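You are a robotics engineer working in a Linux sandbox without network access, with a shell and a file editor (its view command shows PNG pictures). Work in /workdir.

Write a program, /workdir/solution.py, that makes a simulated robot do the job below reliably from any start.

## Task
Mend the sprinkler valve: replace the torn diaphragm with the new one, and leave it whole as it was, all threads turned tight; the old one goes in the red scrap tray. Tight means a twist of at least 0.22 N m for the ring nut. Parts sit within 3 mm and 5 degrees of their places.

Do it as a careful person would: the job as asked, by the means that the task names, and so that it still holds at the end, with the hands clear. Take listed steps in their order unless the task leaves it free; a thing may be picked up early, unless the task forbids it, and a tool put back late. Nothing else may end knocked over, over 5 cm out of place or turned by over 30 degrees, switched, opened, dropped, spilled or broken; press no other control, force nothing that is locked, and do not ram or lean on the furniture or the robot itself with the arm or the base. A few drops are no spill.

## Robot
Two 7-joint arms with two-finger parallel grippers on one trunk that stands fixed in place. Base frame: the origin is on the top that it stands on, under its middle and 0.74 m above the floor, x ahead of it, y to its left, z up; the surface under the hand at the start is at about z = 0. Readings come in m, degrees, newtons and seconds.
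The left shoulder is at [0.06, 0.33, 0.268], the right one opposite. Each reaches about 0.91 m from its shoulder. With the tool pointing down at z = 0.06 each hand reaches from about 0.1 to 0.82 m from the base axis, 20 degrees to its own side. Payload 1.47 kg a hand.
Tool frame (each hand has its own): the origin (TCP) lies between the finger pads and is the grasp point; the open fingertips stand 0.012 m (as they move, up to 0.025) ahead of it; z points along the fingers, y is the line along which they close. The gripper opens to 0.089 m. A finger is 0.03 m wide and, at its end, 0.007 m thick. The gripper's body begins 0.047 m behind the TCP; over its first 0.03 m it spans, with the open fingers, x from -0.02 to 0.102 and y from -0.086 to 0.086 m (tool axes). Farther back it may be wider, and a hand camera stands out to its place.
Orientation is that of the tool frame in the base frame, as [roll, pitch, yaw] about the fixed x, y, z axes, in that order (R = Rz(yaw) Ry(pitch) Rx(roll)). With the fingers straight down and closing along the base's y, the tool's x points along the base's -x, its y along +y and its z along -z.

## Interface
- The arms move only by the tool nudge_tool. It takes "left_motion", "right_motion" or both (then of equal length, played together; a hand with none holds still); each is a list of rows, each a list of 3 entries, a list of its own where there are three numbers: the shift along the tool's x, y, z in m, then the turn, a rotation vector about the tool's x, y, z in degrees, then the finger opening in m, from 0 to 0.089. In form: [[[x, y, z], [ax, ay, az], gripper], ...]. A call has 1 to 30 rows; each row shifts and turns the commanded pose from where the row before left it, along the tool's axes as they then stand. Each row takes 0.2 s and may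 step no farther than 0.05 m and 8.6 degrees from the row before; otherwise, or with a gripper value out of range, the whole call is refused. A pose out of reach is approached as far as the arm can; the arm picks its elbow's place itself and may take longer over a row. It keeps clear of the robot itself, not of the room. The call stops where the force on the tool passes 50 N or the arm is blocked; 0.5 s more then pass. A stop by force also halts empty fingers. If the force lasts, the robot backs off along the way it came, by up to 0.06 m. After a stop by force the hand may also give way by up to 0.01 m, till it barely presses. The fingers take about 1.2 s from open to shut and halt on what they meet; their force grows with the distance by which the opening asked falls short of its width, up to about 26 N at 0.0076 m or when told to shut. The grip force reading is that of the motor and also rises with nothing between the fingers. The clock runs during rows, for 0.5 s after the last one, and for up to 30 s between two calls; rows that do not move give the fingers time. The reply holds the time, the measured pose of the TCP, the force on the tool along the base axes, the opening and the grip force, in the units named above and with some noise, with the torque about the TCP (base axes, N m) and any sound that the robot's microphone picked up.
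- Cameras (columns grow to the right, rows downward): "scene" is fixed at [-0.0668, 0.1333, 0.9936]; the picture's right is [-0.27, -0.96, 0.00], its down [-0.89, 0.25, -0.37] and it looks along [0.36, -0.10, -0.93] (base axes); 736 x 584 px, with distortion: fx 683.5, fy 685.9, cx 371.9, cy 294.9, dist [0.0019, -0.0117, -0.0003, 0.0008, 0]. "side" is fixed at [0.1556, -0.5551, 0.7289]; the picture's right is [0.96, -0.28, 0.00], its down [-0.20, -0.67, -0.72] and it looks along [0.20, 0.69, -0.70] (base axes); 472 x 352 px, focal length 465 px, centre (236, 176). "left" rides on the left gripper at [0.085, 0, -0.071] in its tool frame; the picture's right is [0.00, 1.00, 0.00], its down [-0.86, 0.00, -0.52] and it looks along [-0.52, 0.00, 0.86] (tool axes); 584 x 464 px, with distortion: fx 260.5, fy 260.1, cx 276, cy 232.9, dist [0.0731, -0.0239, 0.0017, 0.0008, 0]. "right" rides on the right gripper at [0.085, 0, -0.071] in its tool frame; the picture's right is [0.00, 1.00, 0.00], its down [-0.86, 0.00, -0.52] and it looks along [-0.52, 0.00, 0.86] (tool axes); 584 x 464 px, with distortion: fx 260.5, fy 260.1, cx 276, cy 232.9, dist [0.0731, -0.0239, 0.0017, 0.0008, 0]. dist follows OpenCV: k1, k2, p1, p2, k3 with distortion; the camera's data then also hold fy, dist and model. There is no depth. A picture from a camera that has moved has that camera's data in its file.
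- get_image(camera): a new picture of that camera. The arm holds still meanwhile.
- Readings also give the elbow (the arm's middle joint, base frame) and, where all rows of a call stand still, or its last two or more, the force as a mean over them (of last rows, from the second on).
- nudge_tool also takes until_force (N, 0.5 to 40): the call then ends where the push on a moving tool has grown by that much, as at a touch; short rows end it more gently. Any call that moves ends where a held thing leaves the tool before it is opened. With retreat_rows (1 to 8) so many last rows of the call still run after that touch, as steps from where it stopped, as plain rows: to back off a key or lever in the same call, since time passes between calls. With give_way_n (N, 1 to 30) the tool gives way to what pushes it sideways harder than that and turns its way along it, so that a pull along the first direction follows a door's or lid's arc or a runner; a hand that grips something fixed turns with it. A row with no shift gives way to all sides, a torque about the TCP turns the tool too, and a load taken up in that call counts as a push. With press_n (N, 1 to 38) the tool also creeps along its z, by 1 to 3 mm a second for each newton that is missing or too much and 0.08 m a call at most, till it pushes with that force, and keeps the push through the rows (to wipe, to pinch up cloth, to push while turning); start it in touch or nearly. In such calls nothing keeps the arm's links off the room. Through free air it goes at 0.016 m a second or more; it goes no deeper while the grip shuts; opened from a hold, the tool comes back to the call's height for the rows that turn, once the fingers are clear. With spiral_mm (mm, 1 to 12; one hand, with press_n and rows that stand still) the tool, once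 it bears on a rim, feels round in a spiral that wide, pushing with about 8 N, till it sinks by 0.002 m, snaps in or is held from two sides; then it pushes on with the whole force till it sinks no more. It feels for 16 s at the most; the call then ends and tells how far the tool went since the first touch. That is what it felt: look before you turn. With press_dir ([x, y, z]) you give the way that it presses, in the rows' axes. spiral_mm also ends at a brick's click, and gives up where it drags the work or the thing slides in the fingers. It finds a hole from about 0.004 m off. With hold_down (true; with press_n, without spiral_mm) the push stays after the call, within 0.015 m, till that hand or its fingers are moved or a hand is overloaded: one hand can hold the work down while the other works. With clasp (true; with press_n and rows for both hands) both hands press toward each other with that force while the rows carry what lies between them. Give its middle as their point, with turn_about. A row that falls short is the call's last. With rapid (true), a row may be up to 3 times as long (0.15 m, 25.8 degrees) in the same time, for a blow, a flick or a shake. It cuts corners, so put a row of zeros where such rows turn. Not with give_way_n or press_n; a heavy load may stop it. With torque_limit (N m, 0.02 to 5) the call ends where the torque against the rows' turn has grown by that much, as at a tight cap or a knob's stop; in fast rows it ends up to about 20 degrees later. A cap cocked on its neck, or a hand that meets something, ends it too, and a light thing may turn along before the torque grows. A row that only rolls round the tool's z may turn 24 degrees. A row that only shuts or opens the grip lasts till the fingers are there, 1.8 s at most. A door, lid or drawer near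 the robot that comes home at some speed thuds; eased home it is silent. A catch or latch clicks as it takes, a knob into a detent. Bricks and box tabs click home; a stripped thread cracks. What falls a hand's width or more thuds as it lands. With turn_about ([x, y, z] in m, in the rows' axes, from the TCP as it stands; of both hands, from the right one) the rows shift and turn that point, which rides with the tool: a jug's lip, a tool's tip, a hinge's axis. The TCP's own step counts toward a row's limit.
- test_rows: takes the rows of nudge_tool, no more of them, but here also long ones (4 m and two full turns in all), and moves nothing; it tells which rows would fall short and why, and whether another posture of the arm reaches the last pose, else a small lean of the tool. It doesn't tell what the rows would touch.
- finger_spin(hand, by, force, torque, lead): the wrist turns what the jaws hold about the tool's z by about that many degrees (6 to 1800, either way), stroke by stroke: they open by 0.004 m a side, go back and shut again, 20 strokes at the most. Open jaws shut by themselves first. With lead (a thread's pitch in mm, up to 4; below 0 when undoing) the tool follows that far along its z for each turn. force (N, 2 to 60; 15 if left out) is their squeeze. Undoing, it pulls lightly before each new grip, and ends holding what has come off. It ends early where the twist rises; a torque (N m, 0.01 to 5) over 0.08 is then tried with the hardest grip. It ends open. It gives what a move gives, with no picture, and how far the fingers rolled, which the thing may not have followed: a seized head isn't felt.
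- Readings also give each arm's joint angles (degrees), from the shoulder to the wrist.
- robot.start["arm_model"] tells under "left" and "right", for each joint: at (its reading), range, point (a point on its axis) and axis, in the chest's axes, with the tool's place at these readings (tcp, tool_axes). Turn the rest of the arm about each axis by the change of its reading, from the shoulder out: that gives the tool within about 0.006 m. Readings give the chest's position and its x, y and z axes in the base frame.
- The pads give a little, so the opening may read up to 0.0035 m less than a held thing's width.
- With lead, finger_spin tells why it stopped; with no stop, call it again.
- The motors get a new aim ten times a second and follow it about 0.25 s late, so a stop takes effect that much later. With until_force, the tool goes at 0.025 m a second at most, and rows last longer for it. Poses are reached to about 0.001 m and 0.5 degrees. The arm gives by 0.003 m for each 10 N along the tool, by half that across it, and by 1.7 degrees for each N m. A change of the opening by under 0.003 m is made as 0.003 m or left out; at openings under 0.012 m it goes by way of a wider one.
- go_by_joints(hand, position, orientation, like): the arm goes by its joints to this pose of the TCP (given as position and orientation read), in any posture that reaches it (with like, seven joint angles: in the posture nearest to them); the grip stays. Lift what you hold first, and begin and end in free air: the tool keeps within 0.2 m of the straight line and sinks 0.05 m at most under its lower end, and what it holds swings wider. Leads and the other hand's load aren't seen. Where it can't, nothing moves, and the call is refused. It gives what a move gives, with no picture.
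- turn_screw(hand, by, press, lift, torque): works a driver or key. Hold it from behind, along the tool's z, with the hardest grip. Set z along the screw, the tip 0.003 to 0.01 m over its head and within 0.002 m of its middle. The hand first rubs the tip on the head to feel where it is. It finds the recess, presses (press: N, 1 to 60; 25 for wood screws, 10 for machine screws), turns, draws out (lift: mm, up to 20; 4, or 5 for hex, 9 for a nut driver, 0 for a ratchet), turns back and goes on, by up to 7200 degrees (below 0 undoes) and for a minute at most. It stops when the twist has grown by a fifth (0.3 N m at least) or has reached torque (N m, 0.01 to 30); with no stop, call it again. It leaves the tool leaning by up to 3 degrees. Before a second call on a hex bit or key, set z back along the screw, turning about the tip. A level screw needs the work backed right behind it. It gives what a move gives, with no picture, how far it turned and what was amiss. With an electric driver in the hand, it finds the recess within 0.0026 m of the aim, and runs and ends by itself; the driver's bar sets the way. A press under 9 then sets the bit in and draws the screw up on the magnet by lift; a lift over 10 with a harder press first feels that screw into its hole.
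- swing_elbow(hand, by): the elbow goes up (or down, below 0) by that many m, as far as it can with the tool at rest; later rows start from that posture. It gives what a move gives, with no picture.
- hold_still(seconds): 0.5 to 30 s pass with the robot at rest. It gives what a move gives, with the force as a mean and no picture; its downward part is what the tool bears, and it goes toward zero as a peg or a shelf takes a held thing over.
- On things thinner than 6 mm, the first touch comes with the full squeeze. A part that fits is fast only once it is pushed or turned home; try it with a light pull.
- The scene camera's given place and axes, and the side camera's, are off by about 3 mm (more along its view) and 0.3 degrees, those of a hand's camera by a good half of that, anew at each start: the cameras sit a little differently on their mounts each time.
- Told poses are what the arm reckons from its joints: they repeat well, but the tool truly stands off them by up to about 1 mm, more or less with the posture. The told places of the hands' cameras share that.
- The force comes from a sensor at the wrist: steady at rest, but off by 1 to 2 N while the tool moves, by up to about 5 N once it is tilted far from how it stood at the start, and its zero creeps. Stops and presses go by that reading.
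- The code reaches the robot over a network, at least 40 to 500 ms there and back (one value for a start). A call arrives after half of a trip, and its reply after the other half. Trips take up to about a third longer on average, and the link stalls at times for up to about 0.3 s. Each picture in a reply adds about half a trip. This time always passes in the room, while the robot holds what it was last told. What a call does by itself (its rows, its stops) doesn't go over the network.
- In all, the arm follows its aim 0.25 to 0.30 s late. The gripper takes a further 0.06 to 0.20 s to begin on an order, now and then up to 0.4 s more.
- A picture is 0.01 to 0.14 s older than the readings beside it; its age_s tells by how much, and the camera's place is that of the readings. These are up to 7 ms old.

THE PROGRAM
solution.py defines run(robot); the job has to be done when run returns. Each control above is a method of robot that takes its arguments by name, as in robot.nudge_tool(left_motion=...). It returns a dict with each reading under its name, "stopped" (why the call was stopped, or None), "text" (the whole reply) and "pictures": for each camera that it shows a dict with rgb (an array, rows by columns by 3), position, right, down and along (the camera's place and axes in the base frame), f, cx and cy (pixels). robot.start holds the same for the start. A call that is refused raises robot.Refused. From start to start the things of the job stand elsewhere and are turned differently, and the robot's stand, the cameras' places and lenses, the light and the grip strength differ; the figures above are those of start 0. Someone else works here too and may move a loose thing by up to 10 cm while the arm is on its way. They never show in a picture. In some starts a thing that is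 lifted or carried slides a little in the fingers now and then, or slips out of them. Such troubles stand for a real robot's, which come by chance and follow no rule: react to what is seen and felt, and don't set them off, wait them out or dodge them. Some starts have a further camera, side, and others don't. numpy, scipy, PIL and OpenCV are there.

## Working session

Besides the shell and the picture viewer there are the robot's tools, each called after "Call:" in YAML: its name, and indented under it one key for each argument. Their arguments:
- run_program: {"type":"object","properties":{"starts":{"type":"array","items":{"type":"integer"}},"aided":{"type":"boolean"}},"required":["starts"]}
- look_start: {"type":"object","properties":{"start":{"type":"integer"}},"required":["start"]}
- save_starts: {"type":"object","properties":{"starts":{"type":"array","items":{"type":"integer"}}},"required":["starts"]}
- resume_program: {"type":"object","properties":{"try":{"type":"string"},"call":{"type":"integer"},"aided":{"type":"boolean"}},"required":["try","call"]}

Start 0 reads:
clock: 0.0
left_position: [0.3341, 0.2049, 0.3831]
left_orientation: [-179.9, 0.0, -179.9]
left_wrist_force: [0.0, 0.0, 0.1]
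left_torque: [-0.01, -0.01, 0.0]
left_grip_width: 0.0889
left_gripper_force: 0.0
left_joint angles: [66.0, -38.6, -26.2, 120.5, -16.0, 94.8, -136.3]
left_elbow: [0.0219, 0.4729, 0.527]
right_position: [0.3858, -0.0658, 0.3401]
right_orientation: [-179.9, 0.0, -180.0]
right_wrist_force: [0.0, 0.0, 0.0]
right_torque: [0.0, -0.01, 0.0]
right_grip_width: 0.0889
right_gripper_force: 0.1
right_joint angles: [36.8, -11.5, 2.0, 110.7, 0.3, 80.8, -141.3]
right_elbow: [0.0529, -0.3331, 0.566]
chest position: [-0.0001, 0.0, 0.2679]
chest axes: [[1.0, 0.0004, 0.0], [-0.0004, 1.0, 0.0], [0.0, 0.0, 1.0]]
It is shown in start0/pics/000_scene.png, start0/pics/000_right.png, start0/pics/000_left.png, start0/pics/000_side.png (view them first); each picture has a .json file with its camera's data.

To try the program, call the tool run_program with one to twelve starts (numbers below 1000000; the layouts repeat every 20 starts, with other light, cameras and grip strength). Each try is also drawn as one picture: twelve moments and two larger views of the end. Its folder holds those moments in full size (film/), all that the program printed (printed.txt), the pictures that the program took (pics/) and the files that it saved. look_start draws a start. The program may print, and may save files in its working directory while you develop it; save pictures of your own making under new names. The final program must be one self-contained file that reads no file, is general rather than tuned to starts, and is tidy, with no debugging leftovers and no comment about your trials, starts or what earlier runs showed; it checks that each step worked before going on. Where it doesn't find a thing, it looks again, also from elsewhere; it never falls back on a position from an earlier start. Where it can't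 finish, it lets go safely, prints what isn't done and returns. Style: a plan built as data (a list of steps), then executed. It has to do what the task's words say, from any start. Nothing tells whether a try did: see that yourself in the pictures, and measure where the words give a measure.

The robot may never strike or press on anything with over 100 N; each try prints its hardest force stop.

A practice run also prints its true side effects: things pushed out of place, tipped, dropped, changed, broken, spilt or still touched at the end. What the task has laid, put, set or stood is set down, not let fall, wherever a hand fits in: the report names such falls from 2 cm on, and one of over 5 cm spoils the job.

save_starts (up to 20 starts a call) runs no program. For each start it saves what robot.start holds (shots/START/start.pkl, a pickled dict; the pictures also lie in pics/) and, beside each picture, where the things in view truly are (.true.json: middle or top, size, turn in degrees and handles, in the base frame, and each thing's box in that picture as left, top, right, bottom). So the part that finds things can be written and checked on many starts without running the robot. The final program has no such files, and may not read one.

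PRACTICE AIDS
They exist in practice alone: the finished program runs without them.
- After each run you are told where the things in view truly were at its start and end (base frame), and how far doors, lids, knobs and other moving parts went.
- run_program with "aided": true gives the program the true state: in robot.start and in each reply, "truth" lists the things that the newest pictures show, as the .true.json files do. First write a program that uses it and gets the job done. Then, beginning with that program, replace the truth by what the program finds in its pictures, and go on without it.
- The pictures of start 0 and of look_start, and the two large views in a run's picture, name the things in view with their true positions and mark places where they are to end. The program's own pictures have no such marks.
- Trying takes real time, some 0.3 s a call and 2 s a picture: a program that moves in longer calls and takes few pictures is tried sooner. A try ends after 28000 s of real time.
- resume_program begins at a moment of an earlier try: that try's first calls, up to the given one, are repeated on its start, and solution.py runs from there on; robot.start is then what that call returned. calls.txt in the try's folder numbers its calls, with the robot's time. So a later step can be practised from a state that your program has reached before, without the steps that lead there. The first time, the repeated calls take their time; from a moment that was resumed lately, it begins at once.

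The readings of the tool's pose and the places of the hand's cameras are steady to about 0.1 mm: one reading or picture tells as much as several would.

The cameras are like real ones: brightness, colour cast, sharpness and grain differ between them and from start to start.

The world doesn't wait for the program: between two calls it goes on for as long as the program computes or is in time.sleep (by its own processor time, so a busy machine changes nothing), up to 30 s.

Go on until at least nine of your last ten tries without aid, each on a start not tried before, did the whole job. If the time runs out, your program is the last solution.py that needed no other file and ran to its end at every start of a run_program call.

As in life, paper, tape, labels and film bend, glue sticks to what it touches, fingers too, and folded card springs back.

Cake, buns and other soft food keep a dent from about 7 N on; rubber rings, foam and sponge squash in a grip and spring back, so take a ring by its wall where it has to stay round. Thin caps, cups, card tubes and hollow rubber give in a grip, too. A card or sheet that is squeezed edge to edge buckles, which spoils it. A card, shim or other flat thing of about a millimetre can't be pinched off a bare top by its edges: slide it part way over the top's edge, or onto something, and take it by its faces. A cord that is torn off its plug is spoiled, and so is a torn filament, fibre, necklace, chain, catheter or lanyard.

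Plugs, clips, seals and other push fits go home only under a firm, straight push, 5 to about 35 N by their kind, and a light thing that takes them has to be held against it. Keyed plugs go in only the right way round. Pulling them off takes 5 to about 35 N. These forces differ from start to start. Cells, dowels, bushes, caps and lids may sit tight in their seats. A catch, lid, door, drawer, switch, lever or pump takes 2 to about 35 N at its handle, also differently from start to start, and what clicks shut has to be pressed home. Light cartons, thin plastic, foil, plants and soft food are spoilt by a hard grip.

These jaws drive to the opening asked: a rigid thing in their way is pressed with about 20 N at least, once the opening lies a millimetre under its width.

```bash
cd /workdir; ls -laR . | head -50; cat start0/pics/*.json; nproc; python3 -c "import cv2, scipy, numpy; print(cv2.__version__, scipy.__version__, numpy.__version__)"
```

```text
.:
total 16
drwxr-xr-x  4 agent agent 4096 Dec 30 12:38 .
drwxr-xr-x 22 root  root  4096 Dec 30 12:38 ..
drwxr-xr-x  2 agent agent 4096 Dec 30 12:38 pics
drwxr-xr-x  3 agent agent 4096 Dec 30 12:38 start0

./pics:
total 8
drwxr-xr-x 2 agent agent 4096 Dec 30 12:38 .
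drwxr-xr-x 4 agent agent 4096 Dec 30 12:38 ..

./start0:
total 12
drwxr-xr-x 3 agent agent 4096 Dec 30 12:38 .
drwxr-xr-x 4 agent agent 4096 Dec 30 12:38 ..
drwxr-xr-x 2 agent agent 4096 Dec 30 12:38 pics

./start0/pics:
total 1476
drwxr-xr-x 2 agent agent   4096 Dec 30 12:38 .
drwxr-xr-x 3 agent agent   4096 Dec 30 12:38 ..
-rw-r--r-- 1 agent agent    273 Jan  1  1970 000_left.json
-rw-r--r-- 1 agent agent 392410 Jan  1  1970 000_left.png
-rw-r--r-- 1 agent agent    275 Jan  1  1970 000_right.json
-rw-r--r-- 1 agent agent 325596 Jan  1  1970 000_right.png
-rw-r--r-- 1 agent agent    278 Jan  1  1970 000_scene.json
-rw-r--r-- 1 agent agent 541506 Jan  1  1970 000_scene.png
-rw-r--r-- 1 agent agent    197 Jan  1  1970 000_side.json
-rw-r--r-- 1 agent agent 217413 Jan  1  1970 000_side.png
{"position": [0.2496, 0.2043, 0.4535], "right": [-0.0019, 1.0, -0.0009], "down": [0.8564, 0.0021, 0.5163], "along": [0.5162, 0.0001, -0.8564], "f": 260.5, "cx": 276.0, "cy": 232.9, "fy": 260.1, "dist": [0.0731, -0.0239, 0.0017, 0.0008, 0], "model": "radial", "age_s": 0.04}{"position": [0.3007, -0.0658, 0.4109], "right": [0.0001, 1.0, -0.0012], "down": [0.8565, 0.0005, 0.5161], "along": [0.5161, -0.0011, -0.8565], "f": 260.5, "cx": 276.0, "cy": 232.9, "fy": 260.1, "dist": [0.0731, -0.0239, 0.0017, 0.0008, 0], "model": "radial", "age_s": 0.036}{"position": [-0.0668, 0.1333, 0.9936], "right": [-0.2736, -0.9618, 0.0], "down": [-0.8925, 0.2539, -0.3729], "along": [0.3586, -0.102, -0.9279], "f": 683.5, "cx": 371.9, "cy": 294.9, "fy": 685.9, "dist": [0.0019, -0.0117, -0.0003, 0.0008, 0], "model": "radial", "age_s": 0.047}{"position": [0.1556, -0.5551, 0.7289], "right": [0.9594, -0.282, 0.0], "down": [-0.1963, -0.6677, -0.7181], "along": [0.2025, 0.689, -0.6959], "f": 464.7, "cx": 236.0, "cy": 176.0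, "age_s": 0.041}2
4.12.0 1.16.1 2.3.5
```

View /workdir/start0/pics/000_scene.png

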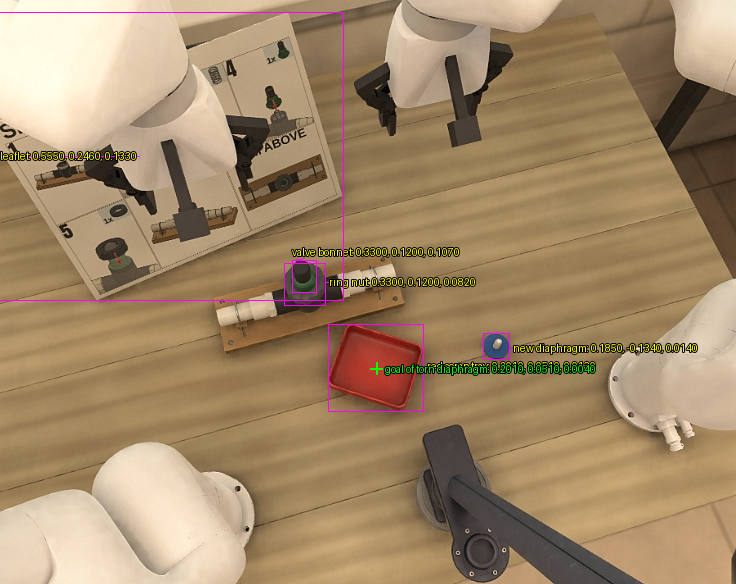

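View /workdir/start0/pics/000_right.png

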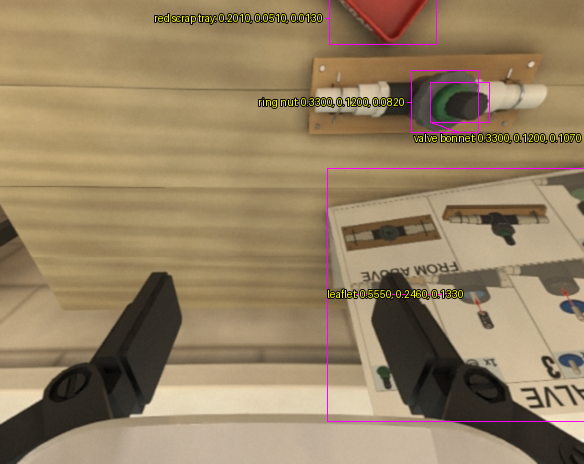

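View /workdir/start0/pics/000_left.png

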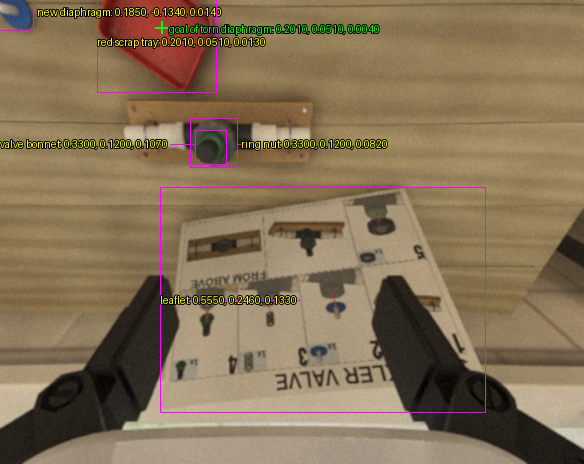

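View /workdir/start0/pics/000_side.png

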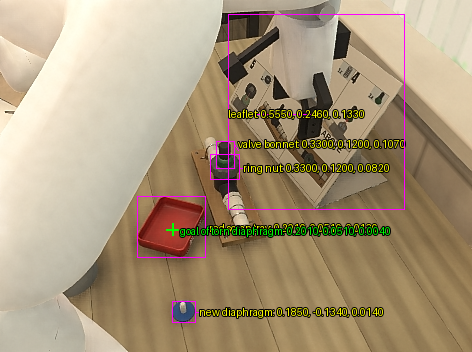

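Call:
save_starts:
  starts: [0,1,2,3,4,5,6,7,8,9,10,11,12,13,14,15,16,17,18,19]

```text
shots/0: start.pkl, pics/000_scene.true.json, pics/000_right.true.json, pics/000_left.true.json, pics/000_side.true.json
shots/1: start.pkl, pics/000_scene.true.json, pics/000_right.true.json, pics/000_left.true.json, pics/000_side.true.json
shots/2: start.pkl, pics/000_scene.true.json, pics/000_right.true.json, pics/000_left.true.json, pics/000_side.true.json
shots/3: start.pkl, pics/000_scene.true.json, pics/000_right.true.json, pics/000_left.true.json, pics/000_side.true.json
shots/4: start.pkl, pics/000_scene.true.json, pics/000_right.true.json, pics/000_left.true.json, pics/000_side.true.json
shots/5: start.pkl, pics/000_scene.true.json, pics/000_right.true.json, pics/000_left.true.json, pics/000_side.true.json
shots/6: start.pkl, pics/000_scene.true.json, pics/000_right.true.json, pics/000_left.true.json, pics/000_side.true.json
shots/7: start.pkl, pics/000_scene.true.json, pics/000_right.true.json, pics/000_left.true.json, pics/000_side.true.json
shots/8: start.pkl, pics/000_scene.true.json, pics/000_right.true.json, pics/000_left.true.json, pics/000_side.true.json
shots/9: start.pkl, pics/000_scene.true.json, pics/000_right.true.json, pics/000_left.true.json, pics/000_side.true.json
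shots/10: start.pkl, pics/000_scene.true.json, pics/000_right.true.json, pics/000_left.true.json, pics/000_side.true.json
shots/11: start.pkl, pics/000_scene.true.json, pics/000_right.true.json, pics/000_left.true.json, pics/000_side.true.json
shots/12: start.pkl, pics/000_scene.true.json, pics/000_right.true.json, pics/000_left.true.json, pics/000_side.true.json
shots/13: start.pkl, pics/000_scene.true.json, pics/000_right.true.json, pics/000_left.true.json, pics/000_side.true.json
shots/14: start.pkl, pics/000_scene.true.json, pics/000_right.true.json, pics/000_left.true.json, pics/000_side.true.json
shots/15: start.pkl, pics/000_scene.true.json, pics/000_right.true.json, pics/000_left.true.json, pics/000_side.true.json
shots/16: start.pkl, pics/000_scene.true.json, pics/000_right.true.json, pics/000_left.true.json, pics/000_side.true.json
shots/17: start.pkl, pics/000_scene.true.json, pics/000_right.true.json, pics/000_left.true.json, pics/000_side.true.json
shots/18: start.pkl, pics/000_scene.true.json, pics/000_right.true.json, pics/000_left.true.json, pics/000_side.true.json
shots/19: start.pkl, pics/000_scene.true.json, pics/000_right.true.json, pics/000_left.true.json, pics/000_side.true.json
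```

```bash
cd /workdir; ls -R shots/0; cat shots/0/pics/000_scene.true.json; python3 -c "
import pickle
d=pickle.load(open('shots/0/start.pkl','rb'))
for k,v in d.items():
    if k=='pictures':
        for c,p in v.items(): print(c,{kk:(vv if kk!='rgb' else vv.shape) for kk,vv in p.items()})
    else: print(k,repr(v))
"
python3 -c "
import json,pickle
for s in range(20):
    d=pickle.load(open(f'shots/{s}/start.pkl','rb'))
    t=json.load(open(f'shots/{s}/pics/000_scene.true.json'))
    print(s,list(d['pictures']),d['left_position'],d['right_position'],d['pictures']['scene']['position'])
    print(t)
" | cut -c1-1500 | head -10

```

```text
shots/0:
pics
start.pkl

shots/0/pics:
000_left.json
000_left.png
000_left.true.json
000_right.json
000_right.png
000_right.true.json
000_scene.json
000_scene.png
000_scene.true.json
000_side.json
000_side.png
000_side.true.json
{"time_s": 0.0, "things": [{"name": "new diaphragm", "centre": [0.185, -0.134, 0.014], "size": [0.039, 0.039, 0.027], "yaw": 113.0, "tilt": 0, "foot_top_z": [0.0, 0.027], "box": [483, 333, 509, 359]}, {"name": "valve bonnet", "centre": [0.33, 0.12, 0.107], "size": [0.047, 0.047, 0.063], "yaw": -90.0, "tilt": 0, "foot_top_z": [0.075, 0.138], "box": [292, 260, 316, 292]}, {"name": "ring nut", "centre": [0.33, 0.12, 0.082], "size": [0.059, 0.059, 0.019], "yaw": -90.0, "tilt": 0, "foot_top_z": [0.072, 0.091], "box": [284, 263, 325, 305]}, {"name": "red scrap tray", "top": [0.201, 0.051, 0.004], "size": [0.114, 0.094], "yaw": 56.0}, {"name": "leaflet", "centre": [0.555, 0.246, 0.133], "size": [0.42, 0.193, 0.265], "yaw": -80.0, "tilt": 0, "foot_top_z": [0.0, 0.265], "box": [-3, 12, 343, 300]}, {"name": "red scrap tray", "centre": [0.201, 0.051, 0.013], "size": [0.12, 0.1, 0.026], "yaw": 56.0, "tilt": 0, "foot_top_z":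 [0.0, 0.026], "box": [328, 324, 423, 411]}]}stopped None
text 'clock: 0.0\nleft_position: [0.3341, 0.2049, 0.3831]\nleft_orientation: [-179.9, 0.0, -179.9]\nleft_wrist_force: [0.0, 0.0, 0.1]\nleft_torque: [-0.01, -0.01, 0.0]\nleft_grip_width: 0.0889\nleft_gripper_force: 0.0\nleft_joint angles: [66.0, -38.6, -26.2, 120.5, -16.0, 94.8, -136.3]\nleft_elbow: [0.0219, 0.4729, 0.527]\nright_position: [0.3858, -0.0658, 0.3401]\nright_orientation: [-179.9, 0.0, -180.0]\nright_wrist_force: [0.0, 0.0, 0.0]\nright_torque: [0.0, -0.01, 0.0]\nright_grip_width: 0.0889\nright_gripper_force: 0.1\nright_joint angles: [36.8, -11.5, 2.0, 110.7, 0.3, 80.8, -141.3]\nright_elbow: [0.0529, -0.3331, 0.566]\nchest position: [-0.0001, 0.0, 0.2679]\nchest axes: [[1.0, 0.0004, 0.0], [-0.0004, 1.0, 0.0], [0.0, 0.0, 1.0]]'
clock 0.0
left_position [0.3341, 0.2049, 0.3831]
left_orientation [-179.9, 0.0, -179.9]
left_wrist_force [0.0, 0.0, 0.1]
left_torque [-0.01, -0.01, 0.0]
left_grip_width 0.0889
left_gripper_force 0.0
left_joint angles [66.0, -38.6, -26.2, 120.5, -16.0, 94.8, -136.3]
left_elbow [0.0219, 0.4729, 0.527]
right_position [0.3858, -0.0658, 0.3401]
right_orientation [-179.9, 0.0, -180.0]
right_wrist_force [0.0, 0.0, 0.0]
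right_torque [0.0, -0.01, 0.0]
right_grip_width 0.0889
right_gripper_force 0.1
right_joint angles [36.8, -11.5, 2.0, 110.7, 0.3, 80.8, -141.3]
right_elbow [0.0529, -0.3331, 0.566]
chest position [-0.0001, 0.0, 0.2679]
chest axes [[1.0, 0.0004, 0.0], [-0.0004, 1.0, 0.0], [0.0, 0.0, 1.0]]
scene {'position': array([-0.0668,  0.1333,  0.9936]), 'right': array([-0.2736, -0.9618,  0.    ]), 'down': array([-0.8925,  0.2539, -0.3729]), 'along': array([ 0.3586, -0.102 , -0.9279]), 'f': 683.5, 'cx': 371.9, 'cy': 294.9, 'fy': 685.9, 'dist': array([ 0.0019, -0.0117, -0.0003,  0.0008,  0.    ]), 'model': 'radial', 'age_s': 0.047, 'rgb': (584, 736, 3)}
right {'position': array([ 0.3007, -0.0658,  0.4109]), 'right': array([ 1.0e-04,  1.0e+00, -1.2e-03]), 'down': array([8.565e-01, 5.000e-04, 5.161e-01]), 'along': array([ 0.5161, -0.0011, -0.8565]), 'f': 260.5, 'cx': 276.0, 'cy': 232.9, 'fy': 260.1, 'dist': array([ 0.0731, -0.0239,  0.0017,  0.0008,  0.    ]), 'model': 'radial', 'age_s': 0.036, 'rgb': (464, 584, 3)}
left {'position': array([0.2496, 0.2043, 0.4535]), 'right': array([-1.9e-03,  1.0e+00, -9.0e-04]), 'down': array([0.8564, 0.0021, 0.5163]), 'along': array([ 5.162e-01,  1.000e-04, -8.564e-01]), 'f': 260.5, 'cx': 276.0, 'cy': 232.9, 'fy': 260.1, 'dist': array([ 0.0731, -0.0239,  0.0017,  0.0008,  0.    ]), 'model': 'radial', 'age_s': 0.04, 'rgb': (464, 584, 3)}
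side {'position': array([ 0.1556, -0.5551,  0.7289]), 'right': array([ 0.9594, -0.282 ,  0.    ]), 'down': array([-0.1963, -0.6677, -0.7181]), 'along': array([ 0.2025,  0.689 , -0.6959]), 'f': 464.7, 'cx': 236.0, 'cy': 176.0, 'age_s': 0.041, 'rgb': (352, 472, 3)}
arm_model {'left': {'at': [66.0, -38.56, -26.18, 120.51, -15.95, 94.84, -136.33], 'range': [[-175.0, 175.0], [-116.0, 118.0], [-175.0, 175.0], [-3.0, 181.0], [-175.0, 175.0], [-95.0, 178.0], [-175.0, 175.0]], 'point': [[0.06, 0.33, 0.0], [0.06, 0.33, 0.0], [-0.0143, 0.4969, 0.2291], [0.0218, 0.4726, 0.2585], [0.2793, 0.2573, 0.3619], [0.2793, 0.2573, 0.3619], [0.3343, 0.2048, 0.2649]], 'axis': [[0.0, 0.0, -1.0], [0.9135, 0.4068, 0.0], [0.2536, -0.5695, -0.7819], [0.6795, 0.6802, -0.2751], [-0.7219, 0.6867, -0.0851], [0.6893, 0.7245, -0.0013], [0.0004, 0.0014, 1.0]], 'slides': [False, False, False, False, False, False, False], 'tcp': [0.3342, 0.2046, 0.1151], 'tool_axes': [[-1.0, -0.0016, 0.0004], [-0.0016, 1.0, -0.0014], [-0.0004, -0.0014, -1.0]]}, 'right': {'at': [36.75, -11.48, 2.05, 110.72, 0.34, 80.83, -141.27], 'range': [[-175.0, 175.0], [-116.0, 118.0], [-175.0, 175.0], [-3.0, 181.0], [-175.0, 175.0], [-95.0, 178.0], [-175.0, 175.0]], 'point': [[0.06, -0.33, 0.0], [0.06, -0.33, 0.0], [0.0133, -0.3649, 0.2872], [0.0533, -0.3326, 0.2976], [0.3266, -0.1131, 0.3191], [0.3266, -0.1131, 0.3191], [0.3859, -0.0657, 0.222]], 'axis': [[0.0, 0.0, 1.0], [-0.5983, 0.8012, 0.0], [-0.1595, -0.1191, 0.98], [-0.626, 0.7798, -0.0071], [0.7704, 0.617, -0.1607], [-0.6253, 0.7804, -0.0012], [-0.0003, -0.0018, -1.0]], 'slides': [False, False, False, False, False, False, False], 'tcp': [0.3858, -0.066, 0.0722], 'tool_axes': [[-1.0, 0.0004, 0.0003], [0.0004, 1.0, -0.0018], [-0.0003, -0.0018, -1.0]]}}
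0 ['scene', 'right', 'left', 'side'] [0.3341, 0.2049, 0.3831] [0.3858, -0.0658, 0.3401] [-0.0668  0.1333  0.9936]
{'time_s': 0.0, 'things': [{'name': 'new diaphragm', 'centre': [0.185, -0.134, 0.014], 'size': [0.039, 0.039, 0.027], 'yaw': 113.0, 'tilt': 0, 'foot_top_z': [0.0, 0.027], 'box': [483, 333, 509, 359]}, {'name': 'valve bonnet', 'centre': [0.33, 0.12, 0.107], 'size': [0.047, 0.047, 0.063], 'yaw': -90.0, 'tilt': 0, 'foot_top_z': [0.075, 0.138], 'box': [292, 260, 316, 292]}, {'name': 'ring nut', 'centre': [0.33, 0.12, 0.082], 'size': [0.059, 0.059, 0.019], 'yaw': -90.0, 'tilt': 0, 'foot_top_z': [0.072, 0.091], 'box': [284, 263, 325, 305]}, {'name': 'red scrap tray', 'top': [0.201, 0.051, 0.004], 'size': [0.114, 0.094], 'yaw': 56.0}, {'name': 'leaflet', 'centre': [0.555, 0.246, 0.133], 'size': [0.42, 0.193, 0.265], 'yaw': -80.0, 'tilt': 0, 'foot_top_z': [0.0, 0.265], 'box': [-3, 12, 343, 300]}, {'name': 'red scrap tray', 'centre': [0.201, 0.051, 0.013], 'size': [0.12, 0.1, 0.026], 'yaw': 56.0, 'tilt': 0, 'foot_top_z': [0.0, 0.026], 'box': [328, 324, 423, 411]}]}
1 ['scene', 'right', 'left', 'side'] [0.3795, 0.0974, 0.4192] [0.3139, -0.2342, 0.3721] [0.0968 0.1378 1.0741]
{'time_s': 0.0, 'things': [{'name': 'new diaphragm', 'centre': [0.081, -0.055, 0.014], 'size': [0.039, 0.039, 0.027], 'yaw': 25.0, 'tilt': 0, 'foot_top_z': [0.0, 0.027], 'box': [459, 392, 489, 420]}, {'name': 'valve bonnet', 'centre': [0.23, 0.02, 0.107], 'size': [0.047, 0.047, 0.063], 'yaw': -90.0, 'tilt': 0, 'foot_top_z': [0.075, 0.138], 'box': [338, 350, 368, 380]}, {'name': 'ring nut', 'centre': [0.23, 0.02, 0.082], 'size': [0.059, 0.059, 0.019], 'yaw': -90.0, 'tilt': 0, 'foot_top_z': [0.072, 0.091], 'box': [330, 343, 376, 392]}, {'name': 'red scrap tray', 'top': [0.29, -0.25, 0.004], 'size': [0.114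, 0.094], 'yaw': -90.0}, {'name': 'leaflet', 'centre': [0.461, 0.127, 0.133], 'size': [0.42, 0.193, 0.265], 'yaw': -91.0, 'tilt': 0, 'foot_top_z': [0.0, 0.265], 'box': [-3, 109, 331, 469]}, {'name': 'red scrap tray', 'centre': [0.29, -0.25, 0.013], 'size': [0.12, 0.1, 0.026], 'yaw': -90.0, 'tilt': 0, 'foot_top_z': [0.0, 0.026], 'box': [395, 155, 496, 256]}]}
2 ['scene', 'right', 'left', 'side'] [0.387, 0.2536, 0.3241] [0.3661, -0.139, 0.3785] [0.0604 0.0303 1.0395]
{'time_s': 0.0, 'things': [{'name': 'new diaphragm', 'centre': [0.188, -0.1, 0.014], 'size': [0.039, 0.039, 0.027], 'yaw': 41.0, 'tilt': 0, 'foot_top_z': [0.0, 0.027], 'box': [439, 340, 462, 363]}, {'name': 'valve bonnet', 'centre': [0.38, 0.12, 0.107], 'size': [0.047, 0.047, 0.063], 'yaw': -90.0, 'tilt': 0, 'foot_top_z': [0.075, 0.138], 'box': [318, 205, 339, 232]}, {'name': 'ring nut', 'centre': [0.38, 0.12, 0.082], 'size': [0.059, 0.059, 0.019], 'yaw': -90.0, 'tilt': 0, 'foot_top_z': [0.072, 0.091], 'box': [311, 204, 347, 242]}, {'name': 'red scrap tray', 'top': [0.325, -0.149, 0.004], 'size': [0.114, 0.094], 'yaw': -165.0}, {'name': 'leaflet', 'centre': [0.624, 0.082, 0.133], 'size': [0.42, 0.193, 0.265], 'yaw': -106.0, 'tilt': 0, 'foot_top_z': [0.0, 0.265], 'box': [239, -4, 509, 194]}, {'name': 'red scrap tray', 'centre': [0.325, -0.149, 0.013], 'size': [0.12, 0.1, 0.026], 'yaw': -165.0, 'tilt': 0, 'foot_top_z': [0.0, 0.026], 'box': [447, 237, 518, 313]}]}
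3 ['scene', 'right', 'left', 'side'] [0.3795, 0.2648, 0.33] [0.4597, -0.0494, 0.3406] [-0.0604  0.0325  0.9932]
{'time_s': 0.0, 'things': [{'name': 'new diaphragm', 'centre': [0.126, -0.197, 0.014], 'size': [0.039, 0.039, 0.027], 'yaw': 17.0, 'tilt': 0, 'foot_top_z': [0.0, 0.027], 'box': [489, 341, 512, 363]}, {'name': 'valve bonnet', 'centre': [0.23, 0.12, 0.107], 'size': [0.047, 0.047, 0.063], 'yaw': -90.0, 'tilt': 0, 'foot_top_z': [0.075, 0.138], 'box': [308, 265, 329, 291]}, {'name': 'ring nut', 'centre': [0.23, 0.12, 0.082], 'size': [0.059, 0.059, 0.019], 'yaw': -90.0, 'tilt': 0, 'foot_top_z': [0.072, 0.091], 'box': [302, 265, 337, 301]}, {'name': 'red scrap tray', 'top': [0.127, 0.087, 0.004], 'size': [0.114, 0.094], 'yaw': -96.0}, {'name': 'leaflet', 'centre': [0.464, 0.17, 0.133], 'size': [0.42, 0.193, 0.265], 'yaw': -94.0, 'tilt': 0, 'foot_top_z': [0.0, 0.265], 'box': [172, 59, 422, 233]}, {'name': 'red scrap tray', 'centre': [0.127, 0.087, 0.013], 'size': [0.12, 0.1, 0.026], 'yaw': -96.0, 'tilt': 0, 'foot_top_z': [0.0, 0.026], 'box': [302, 318, 376, 383]}]}
4 ['scene', 'right', 'left', 'side'] [0.3394, 0.1963, 0.3653] [0.3603, -0.1534, 0.3877] [-0.0653  0.1384  0.9521]
{'time_s': 0.0, 'things': [{'name': 'new diaphragm', 'centre': [0.143, 0.032, 0.014], 'size': [0.039, 0.039, 0.027], 'yaw': -53.0, 'tilt': 0, 'foot_top_z': [0.0, 0.027], 'box': [357, 351, 380, 374]}, {'name': 'valve bonnet', 'centre': [0.23, 0.07, 0.107], 'size': [0.047, 0.047, 0.063], 'yaw': -90.0, 'tilt': 0, 'foot_top_z': [0.075, 0.138], 'box': [311, 295, 334, 323]}, {'name': 'ring nut', 'centre': [0.23, 0.07, 0.082], 'size': [0.059, 0.059, 0.019], 'yaw': -90.0, 'tilt': 0, 'foot_top_z': [0.072, 0.091], 'box': [304, 294, 342, 333]}, {'name': 'red scrap tray', 'top': [0.171, -0.208, 0.004], 'size':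 [0.114, 0.094], 'yaw': 108.0}, {'name': 'leaflet', 'centre': [0.451, -0.006, 0.133], 'size': [0.42, 0.193, 0.265], 'yaw': -108.0, 'tilt': 0, 'foot_top_z': [0.0, 0.265], 'box': [161, 72, 433, 273]}, {'name': 'red scrap tray', 'centre': [0.171, -0.208, 0.013], 'size': [0.12, 0.1, 0.026], 'yaw': 108.0, 'tilt': 0, 'foot_top_z': [0.0, 0.026], 'box': [441, 246, 527, 328]}]}Exception ignored on flushing sys.stdout:
BrokenPipeError: [Errno 32] Broken pipe
```

```bash
cd /workdir; python3 -c "
import json,pickle
import numpy as np
for s in range(20):
    d=pickle.load(open(f'shots/{s}/start.pkl','rb'))
    T={}
    for c in d['pictures']:
        for t in json.load(open(f'shots/{s}/pics/000_{c}.true.json'))['things']:
            if 'centre' in t: T[t['name']]=(t['centre'],t['yaw'],t['size'])
    print(s,len(d['pictures']),d['left_position'],d['right_position'],d['pictures']['scene']['position'],d['chest position'])
    print('   ',{k:(v[0],v[1]) for k,v in T.items()})
    print('      ',{k:(v[2]) for k,v in T.items()})
"
cat > mont.py <<'E'
import cv2,sys,numpy as np
def mont(files,cols,out,scale=1.0):
    ims=[cv2.imread(f) if isinstance(f,str) else f for f in files]
    ims=[cv2.resize(i,None,fx=scale,fy=scale,interpolation=cv2.INTER_AREA if scale<1 else cv2.INTER_CUBIC) for i in ims]
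    h=max(i.shape[0] for i in ims);w=max(i.shape[1] for i in ims)
    rows=(len(ims)+cols-1)//cols
    M=np.zeros((rows*h,cols*w,3),np.uint8)
    for k,i in enumerate(ims):
        M[k//cols*h:k//cols*h+i.shape[0],k%cols*w:k%cols*w+i.shape[1]]=i
    cv2.imwrite(out,M)
if __name__=='__main__':
    mont(sys.argv[4:],int(sys.argv[2]),sys.argv[1],float(sys.argv[3]))
E
mkdir -p tmp; python3 mont.py tmp/m1.png 3 0.8 shots/{1,2,3,4,5,6,7,8,9}/pics/000_scene.png;  python3 mont.py tmp/m2.png 3 0.8 shots/{10,11,12,13,14,15,16,17,18,19}/pics/000_scene.png
```

```text
0 4 [0.3341, 0.2049, 0.3831] [0.3858, -0.0658, 0.3401] [-0.0668  0.1333  0.9936] [-0.0001, 0.0, 0.2679]
    {'new diaphragm': ([0.185, -0.134, 0.014], 113.0), 'valve bonnet': ([0.33, 0.12, 0.107], -90.0), 'ring nut': ([0.33, 0.12, 0.082], -90.0), 'leaflet': ([0.555, 0.246, 0.133], -80.0), 'red scrap tray': ([0.201, 0.051, 0.013], 56.0)}
       {'new diaphragm': [0.039, 0.039, 0.027], 'valve bonnet': [0.047, 0.047, 0.063], 'ring nut': [0.059, 0.059, 0.019], 'leaflet': [0.42, 0.193, 0.265], 'red scrap tray': [0.12, 0.1, 0.026]}
1 4 [0.3795, 0.0974, 0.4192] [0.3139, -0.2342, 0.3721] [0.0968 0.1378 1.0741] [-0.0001, 0.0, 0.268]
    {'new diaphragm': ([0.081, -0.055, 0.014], 25.0), 'valve bonnet': ([0.23, 0.02, 0.107], -90.0), 'ring nut': ([0.23, 0.02, 0.082], -90.0), 'leaflet': ([0.461, 0.127, 0.133], -91.0), 'red scrap tray': ([0.29, -0.25, 0.013], -90.0)}
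       {'new diaphragm': [0.039, 0.039, 0.027], 'valve bonnet': [0.047, 0.047, 0.063], 'ring nut': [0.059, 0.059, 0.019], 'leaflet': [0.42, 0.193, 0.265], 'red scrap tray': [0.12, 0.1, 0.026]}
2 4 [0.387, 0.2536, 0.3241] [0.3661, -0.139, 0.3785] [0.0604 0.0303 1.0395] [-0.0, -0.0001, 0.2682]
    {'new diaphragm': ([0.188, -0.1, 0.014], 41.0), 'valve bonnet': ([0.38, 0.12, 0.107], -90.0), 'ring nut': ([0.38, 0.12, 0.082], -90.0), 'leaflet': ([0.624, 0.082, 0.133], -106.0), 'red scrap tray': ([0.325, -0.149, 0.013], -165.0)}
       {'new diaphragm': [0.039, 0.039, 0.027], 'valve bonnet': [0.047, 0.047, 0.063], 'ring nut': [0.059, 0.059, 0.019], 'leaflet': [0.42, 0.193, 0.265], 'red scrap tray': [0.12, 0.1, 0.026]}
3 4 [0.3795, 0.2648, 0.33] [0.4597, -0.0494, 0.3406] [-0.0604  0.0325  0.9932] [-0.0, 0.0001, 0.268]
    {'new diaphragm': ([0.126, -0.197, 0.014], 17.0), 'valve bonnet': ([0.23, 0.12, 0.107], -90.0), 'ring nut': ([0.23, 0.12, 0.082], -90.0), 'leaflet': ([0.464, 0.17, 0.133], -94.0), 'red scrap tray': ([0.127, 0.087, 0.013], -96.0)}
       {'new diaphragm': [0.039, 0.039, 0.027], 'valve bonnet': [0.047, 0.047, 0.063], 'ring nut': [0.059, 0.059, 0.019], 'leaflet': [0.42, 0.193, 0.265], 'red scrap tray': [0.12, 0.1, 0.026]}
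4 4 [0.3394, 0.1963, 0.3653] [0.3603, -0.1534, 0.3877] [-0.0653  0.1384  0.9521] [-0.0001, 0.0002, 0.2681]
    {'new diaphragm': ([0.143, 0.032, 0.014], -53.0), 'valve bonnet': ([0.23, 0.07, 0.107], -90.0), 'ring nut': ([0.23, 0.07, 0.082], -90.0), 'leaflet': ([0.451, -0.006, 0.133], -108.0), 'red scrap tray': ([0.171, -0.208, 0.013], 108.0)}
       {'new diaphragm': [0.039, 0.039, 0.027], 'valve bonnet': [0.047, 0.047, 0.063], 'ring nut': [0.059, 0.059, 0.019], 'leaflet': [0.42, 0.193, 0.265], 'red scrap tray': [0.12, 0.1, 0.026]}
5 4 [0.3788, 0.2664, 0.3293] [0.3796, -0.0955, 0.4159] [-0.1629  0.3294  1.3024] [0.0, -0.0001, 0.2681]
    {'new diaphragm': ([0.184, -0.094, 0.014], 170.0), 'valve bonnet': ([0.38, 0.12, 0.107], -90.0), 'ring nut': ([0.38, 0.12, 0.082], -90.0), 'leaflet': ([0.604, 0.171, 0.133], -85.0), 'red scrap tray': ([0.4, -0.074, 0.013], 8.0)}
       {'new diaphragm': [0.039, 0.039, 0.027], 'valve bonnet': [0.047, 0.047, 0.063], 'ring nut': [0.059, 0.059, 0.019], 'leaflet': [0.42, 0.193, 0.265], 'red scrap tray': [0.12, 0.1, 0.026]}
6 4 [0.3193, 0.228, 0.4201] [0.3812, -0.0904, 0.3813] [-0.1213  0.1766  1.0379] [0.0, 0.0001, 0.268]
    {'new diaphragm': ([0.167, -0.023, 0.014], 138.0), 'valve bonnet': ([0.33, 0.12, 0.107], -90.0), 'ring nut': ([0.33, 0.12, 0.082], -90.0), 'red scrap tray': ([0.346, -0.134, 0.013], 97.0), 'leaflet': ([0.557, 0.237, 0.133], -94.0)}
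       {'new diaphragm': [0.039, 0.039, 0.027], 'valve bonnet': [0.047, 0.047, 0.063], 'ring nut': [0.059, 0.059, 0.019], 'red scrap tray': [0.12, 0.1, 0.026], 'leaflet': [0.42, 0.193, 0.265]}
7 4 [0.3307, 0.3992, 0.3896] [0.3193, 0.024, 0.4071] [-0.1189 -0.1164  0.9898] [-0.0, 0.0, 0.2679]
    {'new diaphragm': ([0.245, -0.023, 0.014], -110.0), 'valve bonnet': ([0.23, 0.17, 0.107], -90.0), 'ring nut': ([0.23, 0.17, 0.082], -90.0), 'leaflet': ([0.475, 0.085, 0.133], -73.0)}
       {'new diaphragm': [0.039, 0.039, 0.027], 'valve bonnet': [0.047, 0.047, 0.063], 'ring nut': [0.059, 0.059, 0.019], 'leaflet': [0.42, 0.193, 0.265]}
8 4 [0.3833, 0.0813, 0.3651] [0.3323, -0.2079, 0.416] [-0.1256 -0.1456  1.0007] [-0.0001, -0.0, 0.268]
    {'new diaphragm': ([0.231, -0.328, 0.014], -93.0), 'valve bonnet': ([0.23, 0.07, 0.107], -90.0), 'ring nut': ([0.23, 0.07, 0.082], -90.0), 'leaflet': ([0.485, 0.102, 0.133], -99.0), 'red scrap tray': ([0.258, -0.146, 0.013], -6.0)}
       {'new diaphragm': [0.039, 0.039, 0.027], 'valve bonnet': [0.047, 0.047, 0.063], 'ring nut': [0.059, 0.059, 0.019], 'leaflet': [0.42, 0.193, 0.265], 'red scrap tray': [0.12, 0.1, 0.026]}
9 4 [0.3463, 0.1818, 0.4068] [0.3845, -0.077, 0.3898] [-0.0996  0.1349  0.9468] [0.0, 0.0001, 0.268]
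    {'new diaphragm': ([0.171, -0.042, 0.014], 89.0), 'valve bonnet': ([0.28, 0.12, 0.107], -90.0), 'ring nut': ([0.28, 0.12, 0.082], -90.0), 'leaflet': ([0.556, 0.007, 0.133], -90.0), 'red scrap tray': ([0.225, -0.16, 0.013], -175.0)}
       {'new diaphragm': [0.039, 0.039, 0.027], 'valve bonnet': [0.047, 0.047, 0.063], 'ring nut': [0.059, 0.059, 0.019], 'leaflet': [0.42, 0.193, 0.265], 'red scrap tray': [0.12, 0.1, 0.026]}
10 4 [0.3852, 0.3612, 0.3446] [0.4628, 0.02, 0.3584] [-0.0156 -0.0386  0.9969] [0.0001, -0.0001, 0.2682]
    {'new diaphragm': ([0.089, -0.048, 0.014], 15.0), 'valve bonnet': ([0.23, 0.17, 0.107], -90.0), 'ring nut': ([0.23, 0.17, 0.082], -90.0), 'leaflet': ([0.453, 0.2, 0.133], -76.0)}
       {'new diaphragm': [0.039, 0.039, 0.027], 'valve bonnet': [0.047, 0.047, 0.063], 'ring nut': [0.059, 0.059, 0.019], 'leaflet': [0.42, 0.193, 0.265]}
11 4 [0.374, 0.1155, 0.3597] [0.3387, -0.197, 0.4023] [-0.0389  0.0239  1.0222] [-0.0001, -0.0001, 0.268]
    {'new diaphragm': ([0.221, -0.166, 0.014], -31.0), 'valve bonnet': ([0.28, 0.07, 0.107], -90.0), 'ring nut': ([0.28, 0.07, 0.082], -90.0), 'leaflet': ([0.544, 0.144, 0.133], -102.0), 'red scrap tray': ([0.34, -0.2, 0.013], -90.0)}
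       {'new diaphragm': [0.039, 0.039, 0.027], 'valve bonnet': [0.047, 0.047, 0.063], 'ring nut': [0.059, 0.059, 0.019], 'leaflet': [0.42, 0.193, 0.265], 'red scrap tray': [0.12, 0.1, 0.026]}
12 4 [0.4104, 0.4581, 0.3534] [0.3924, 0.0015, 0.4082] [-0.0378  0.1164  0.9992] [0.0, -0.0, 0.268]
    {'new diaphragm': ([0.327, 0.154, 0.014], -153.0), 'valve bonnet': ([0.23, 0.22, 0.107], -90.0), 'ring nut': ([0.23, 0.22, 0.082], -90.0), 'leaflet': ([0.513, 0.301, 0.133], -86.0), 'red scrap tray': ([0.29, -0.05, 0.013], -90.0)}
       {'new diaphragm': [0.039, 0.039, 0.027], 'valve bonnet': [0.047, 0.047, 0.063], 'ring nut': [0.059, 0.059, 0.019], 'leaflet': [0.42, 0.193, 0.265], 'red scrap tray': [0.12, 0.1, 0.026]}
13 4 [0.3298, 0.211, 0.3835] [0.3761, -0.1092, 0.3937] [-0.0164  0.2382  1.3555] [0.0001, -0.0, 0.2682]
    {'new diaphragm': ([0.212, -0.009, 0.014], 147.0), 'valve bonnet': ([0.38, 0.12, 0.107], -90.0), 'ring nut': ([0.38, 0.12, 0.082], -90.0), 'red scrap tray': ([0.282, -0.142, 0.013], -131.0), 'leaflet': ([0.607, 0.096, 0.133], -106.0)}
       {'new diaphragm': [0.039, 0.039, 0.027], 'valve bonnet': [0.047, 0.047, 0.063], 'ring nut': [0.059, 0.059, 0.019], 'red scrap tray': [0.12, 0.1, 0.026], 'leaflet': [0.42, 0.193, 0.265]}
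14 4 [0.3306, 0.21, 0.4087] [0.3818, -0.086, 0.3747] [ 0.0196 -0.128   1.0062] [-0.0001, 0.0002, 0.2679]
    {'new diaphragm': ([0.289, -0.11, 0.014], -34.0), 'valve bonnet': ([0.33, 0.12, 0.107], -90.0), 'ring nut': ([0.33, 0.12, 0.082], -90.0), 'red scrap tray': ([0.39, -0.15, 0.013], -90.0), 'leaflet': ([0.541, 0.233, 0.133], -91.0)}
       {'new diaphragm': [0.039, 0.039, 0.027], 'valve bonnet': [0.047, 0.047, 0.063], 'ring nut': [0.059, 0.059, 0.019], 'red scrap tray': [0.12, 0.1, 0.026], 'leaflet': [0.42, 0.193, 0.265]}
15 4 [0.3524, 0.1709, 0.3453] [0.3748, -0.1133, 0.3174] [-0.094   0.1276  0.9265] [0.0001, -0.0, 0.2679]
    {'new diaphragm': ([0.147, 0.031, 0.014], 69.0), 'valve bonnet': ([0.23, 0.07, 0.107], -90.0), 'ring nut': ([0.23, 0.07, 0.082], -90.0), 'leaflet': ([0.472, -0.028, 0.133], -100.0), 'red scrap tray': ([0.186, -0.182, 0.013], -153.0)}
       {'new diaphragm': [0.039, 0.039, 0.027], 'valve bonnet': [0.047, 0.047, 0.063], 'ring nut': [0.059, 0.059, 0.019], 'leaflet': [0.42, 0.193, 0.265], 'red scrap tray': [0.12, 0.1, 0.026]}
16 4 [0.3255, 0.2176, 0.4233] [0.385, -0.071, 0.3678] [-0.0089 -0.1356  1.0186] [0.0002, -0.0, 0.268]
    {'new diaphragm': ([0.128, -0.024, 0.014], 162.0), 'valve bonnet': ([0.33, 0.12, 0.107], -90.0), 'ring nut': ([0.33, 0.12, 0.082], -90.0), 'leaflet': ([0.575, 0.032, 0.133], -93.0), 'red scrap tray': ([0.279, -0.174, 0.013], 150.0)}
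       {'new diaphragm': [0.039, 0.039, 0.027], 'valve bonnet': [0.047, 0.047, 0.063], 'ring nut': [0.059, 0.059, 0.019], 'leaflet': [0.42, 0.193, 0.265], 'red scrap tray': [0.12, 0.1, 0.026]}
17 4 [0.3699, 0.1278, 0.3473] [0.3562, -0.1628, 0.33] [-0.1441 -0.0516  0.9883] [0.0001, -0.0001, 0.2681]
    {'new diaphragm': ([0.061, -0.209, 0.014], 3.0), 'valve bonnet': ([0.18, 0.07, 0.107], -90.0), 'ring nut': ([0.18, 0.07, 0.082], -90.0), 'leaflet': ([0.391, 0.101, 0.133], -96.0), 'red scrap tray': ([0.24, -0.2, 0.013], -90.0)}
       {'new diaphragm': [0.039, 0.039, 0.027], 'valve bonnet': [0.047, 0.047, 0.063], 'ring nut': [0.059, 0.059, 0.019], 'leaflet': [0.42, 0.193, 0.265], 'red scrap tray': [0.12, 0.1, 0.026]}
18 4 [0.3636, 0.1453, 0.384] [0.3596, -0.1547, 0.3358] [ 0.0124 -0.2302  0.9274] [0.0, 0.0, 0.268]
    {'new diaphragm': ([0.316, 0.018, 0.014], 141.0), 'valve bonnet': ([0.23, 0.07, 0.107], -90.0), 'ring nut': ([0.23, 0.07, 0.082], -90.0), 'red scrap tray': ([0.29, -0.2, 0.013], -90.0), 'leaflet': ([0.494, 0.038, 0.133], -80.0)}
       {'new diaphragm': [0.039, 0.039, 0.027], 'valve bonnet': [0.047, 0.047, 0.063], 'ring nut': [0.059, 0.059, 0.019], 'red scrap tray': [0.12, 0.1, 0.026], 'leaflet': [0.42, 0.193, 0.265]}
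19 4 [0.361, 0.1519, 0.3333] [0.3587, -0.1566, 0.3244] [-0.103  -0.0791  0.9738] [0.0002, 0.0, 0.2679]
    {'new diaphragm': ([0.369, -0.095, 0.014], 77.0), 'valve bonnet': ([0.28, 0.07, 0.107], -90.0), 'ring nut': ([0.28, 0.07, 0.082], -90.0), 'leaflet': ([0.538, 0.144, 0.133], -89.0), 'red scrap tray': ([0.172, -0.125, 0.013], -45.0)}
       {'new diaphragm': [0.039, 0.039, 0.027], 'valve bonnet': [0.047, 0.047, 0.063], 'ring nut': [0.059, 0.059, 0.019], 'leaflet': [0.42, 0.193, 0.265], 'red scrap tray': [0.12, 0.1, 0.026]}
```

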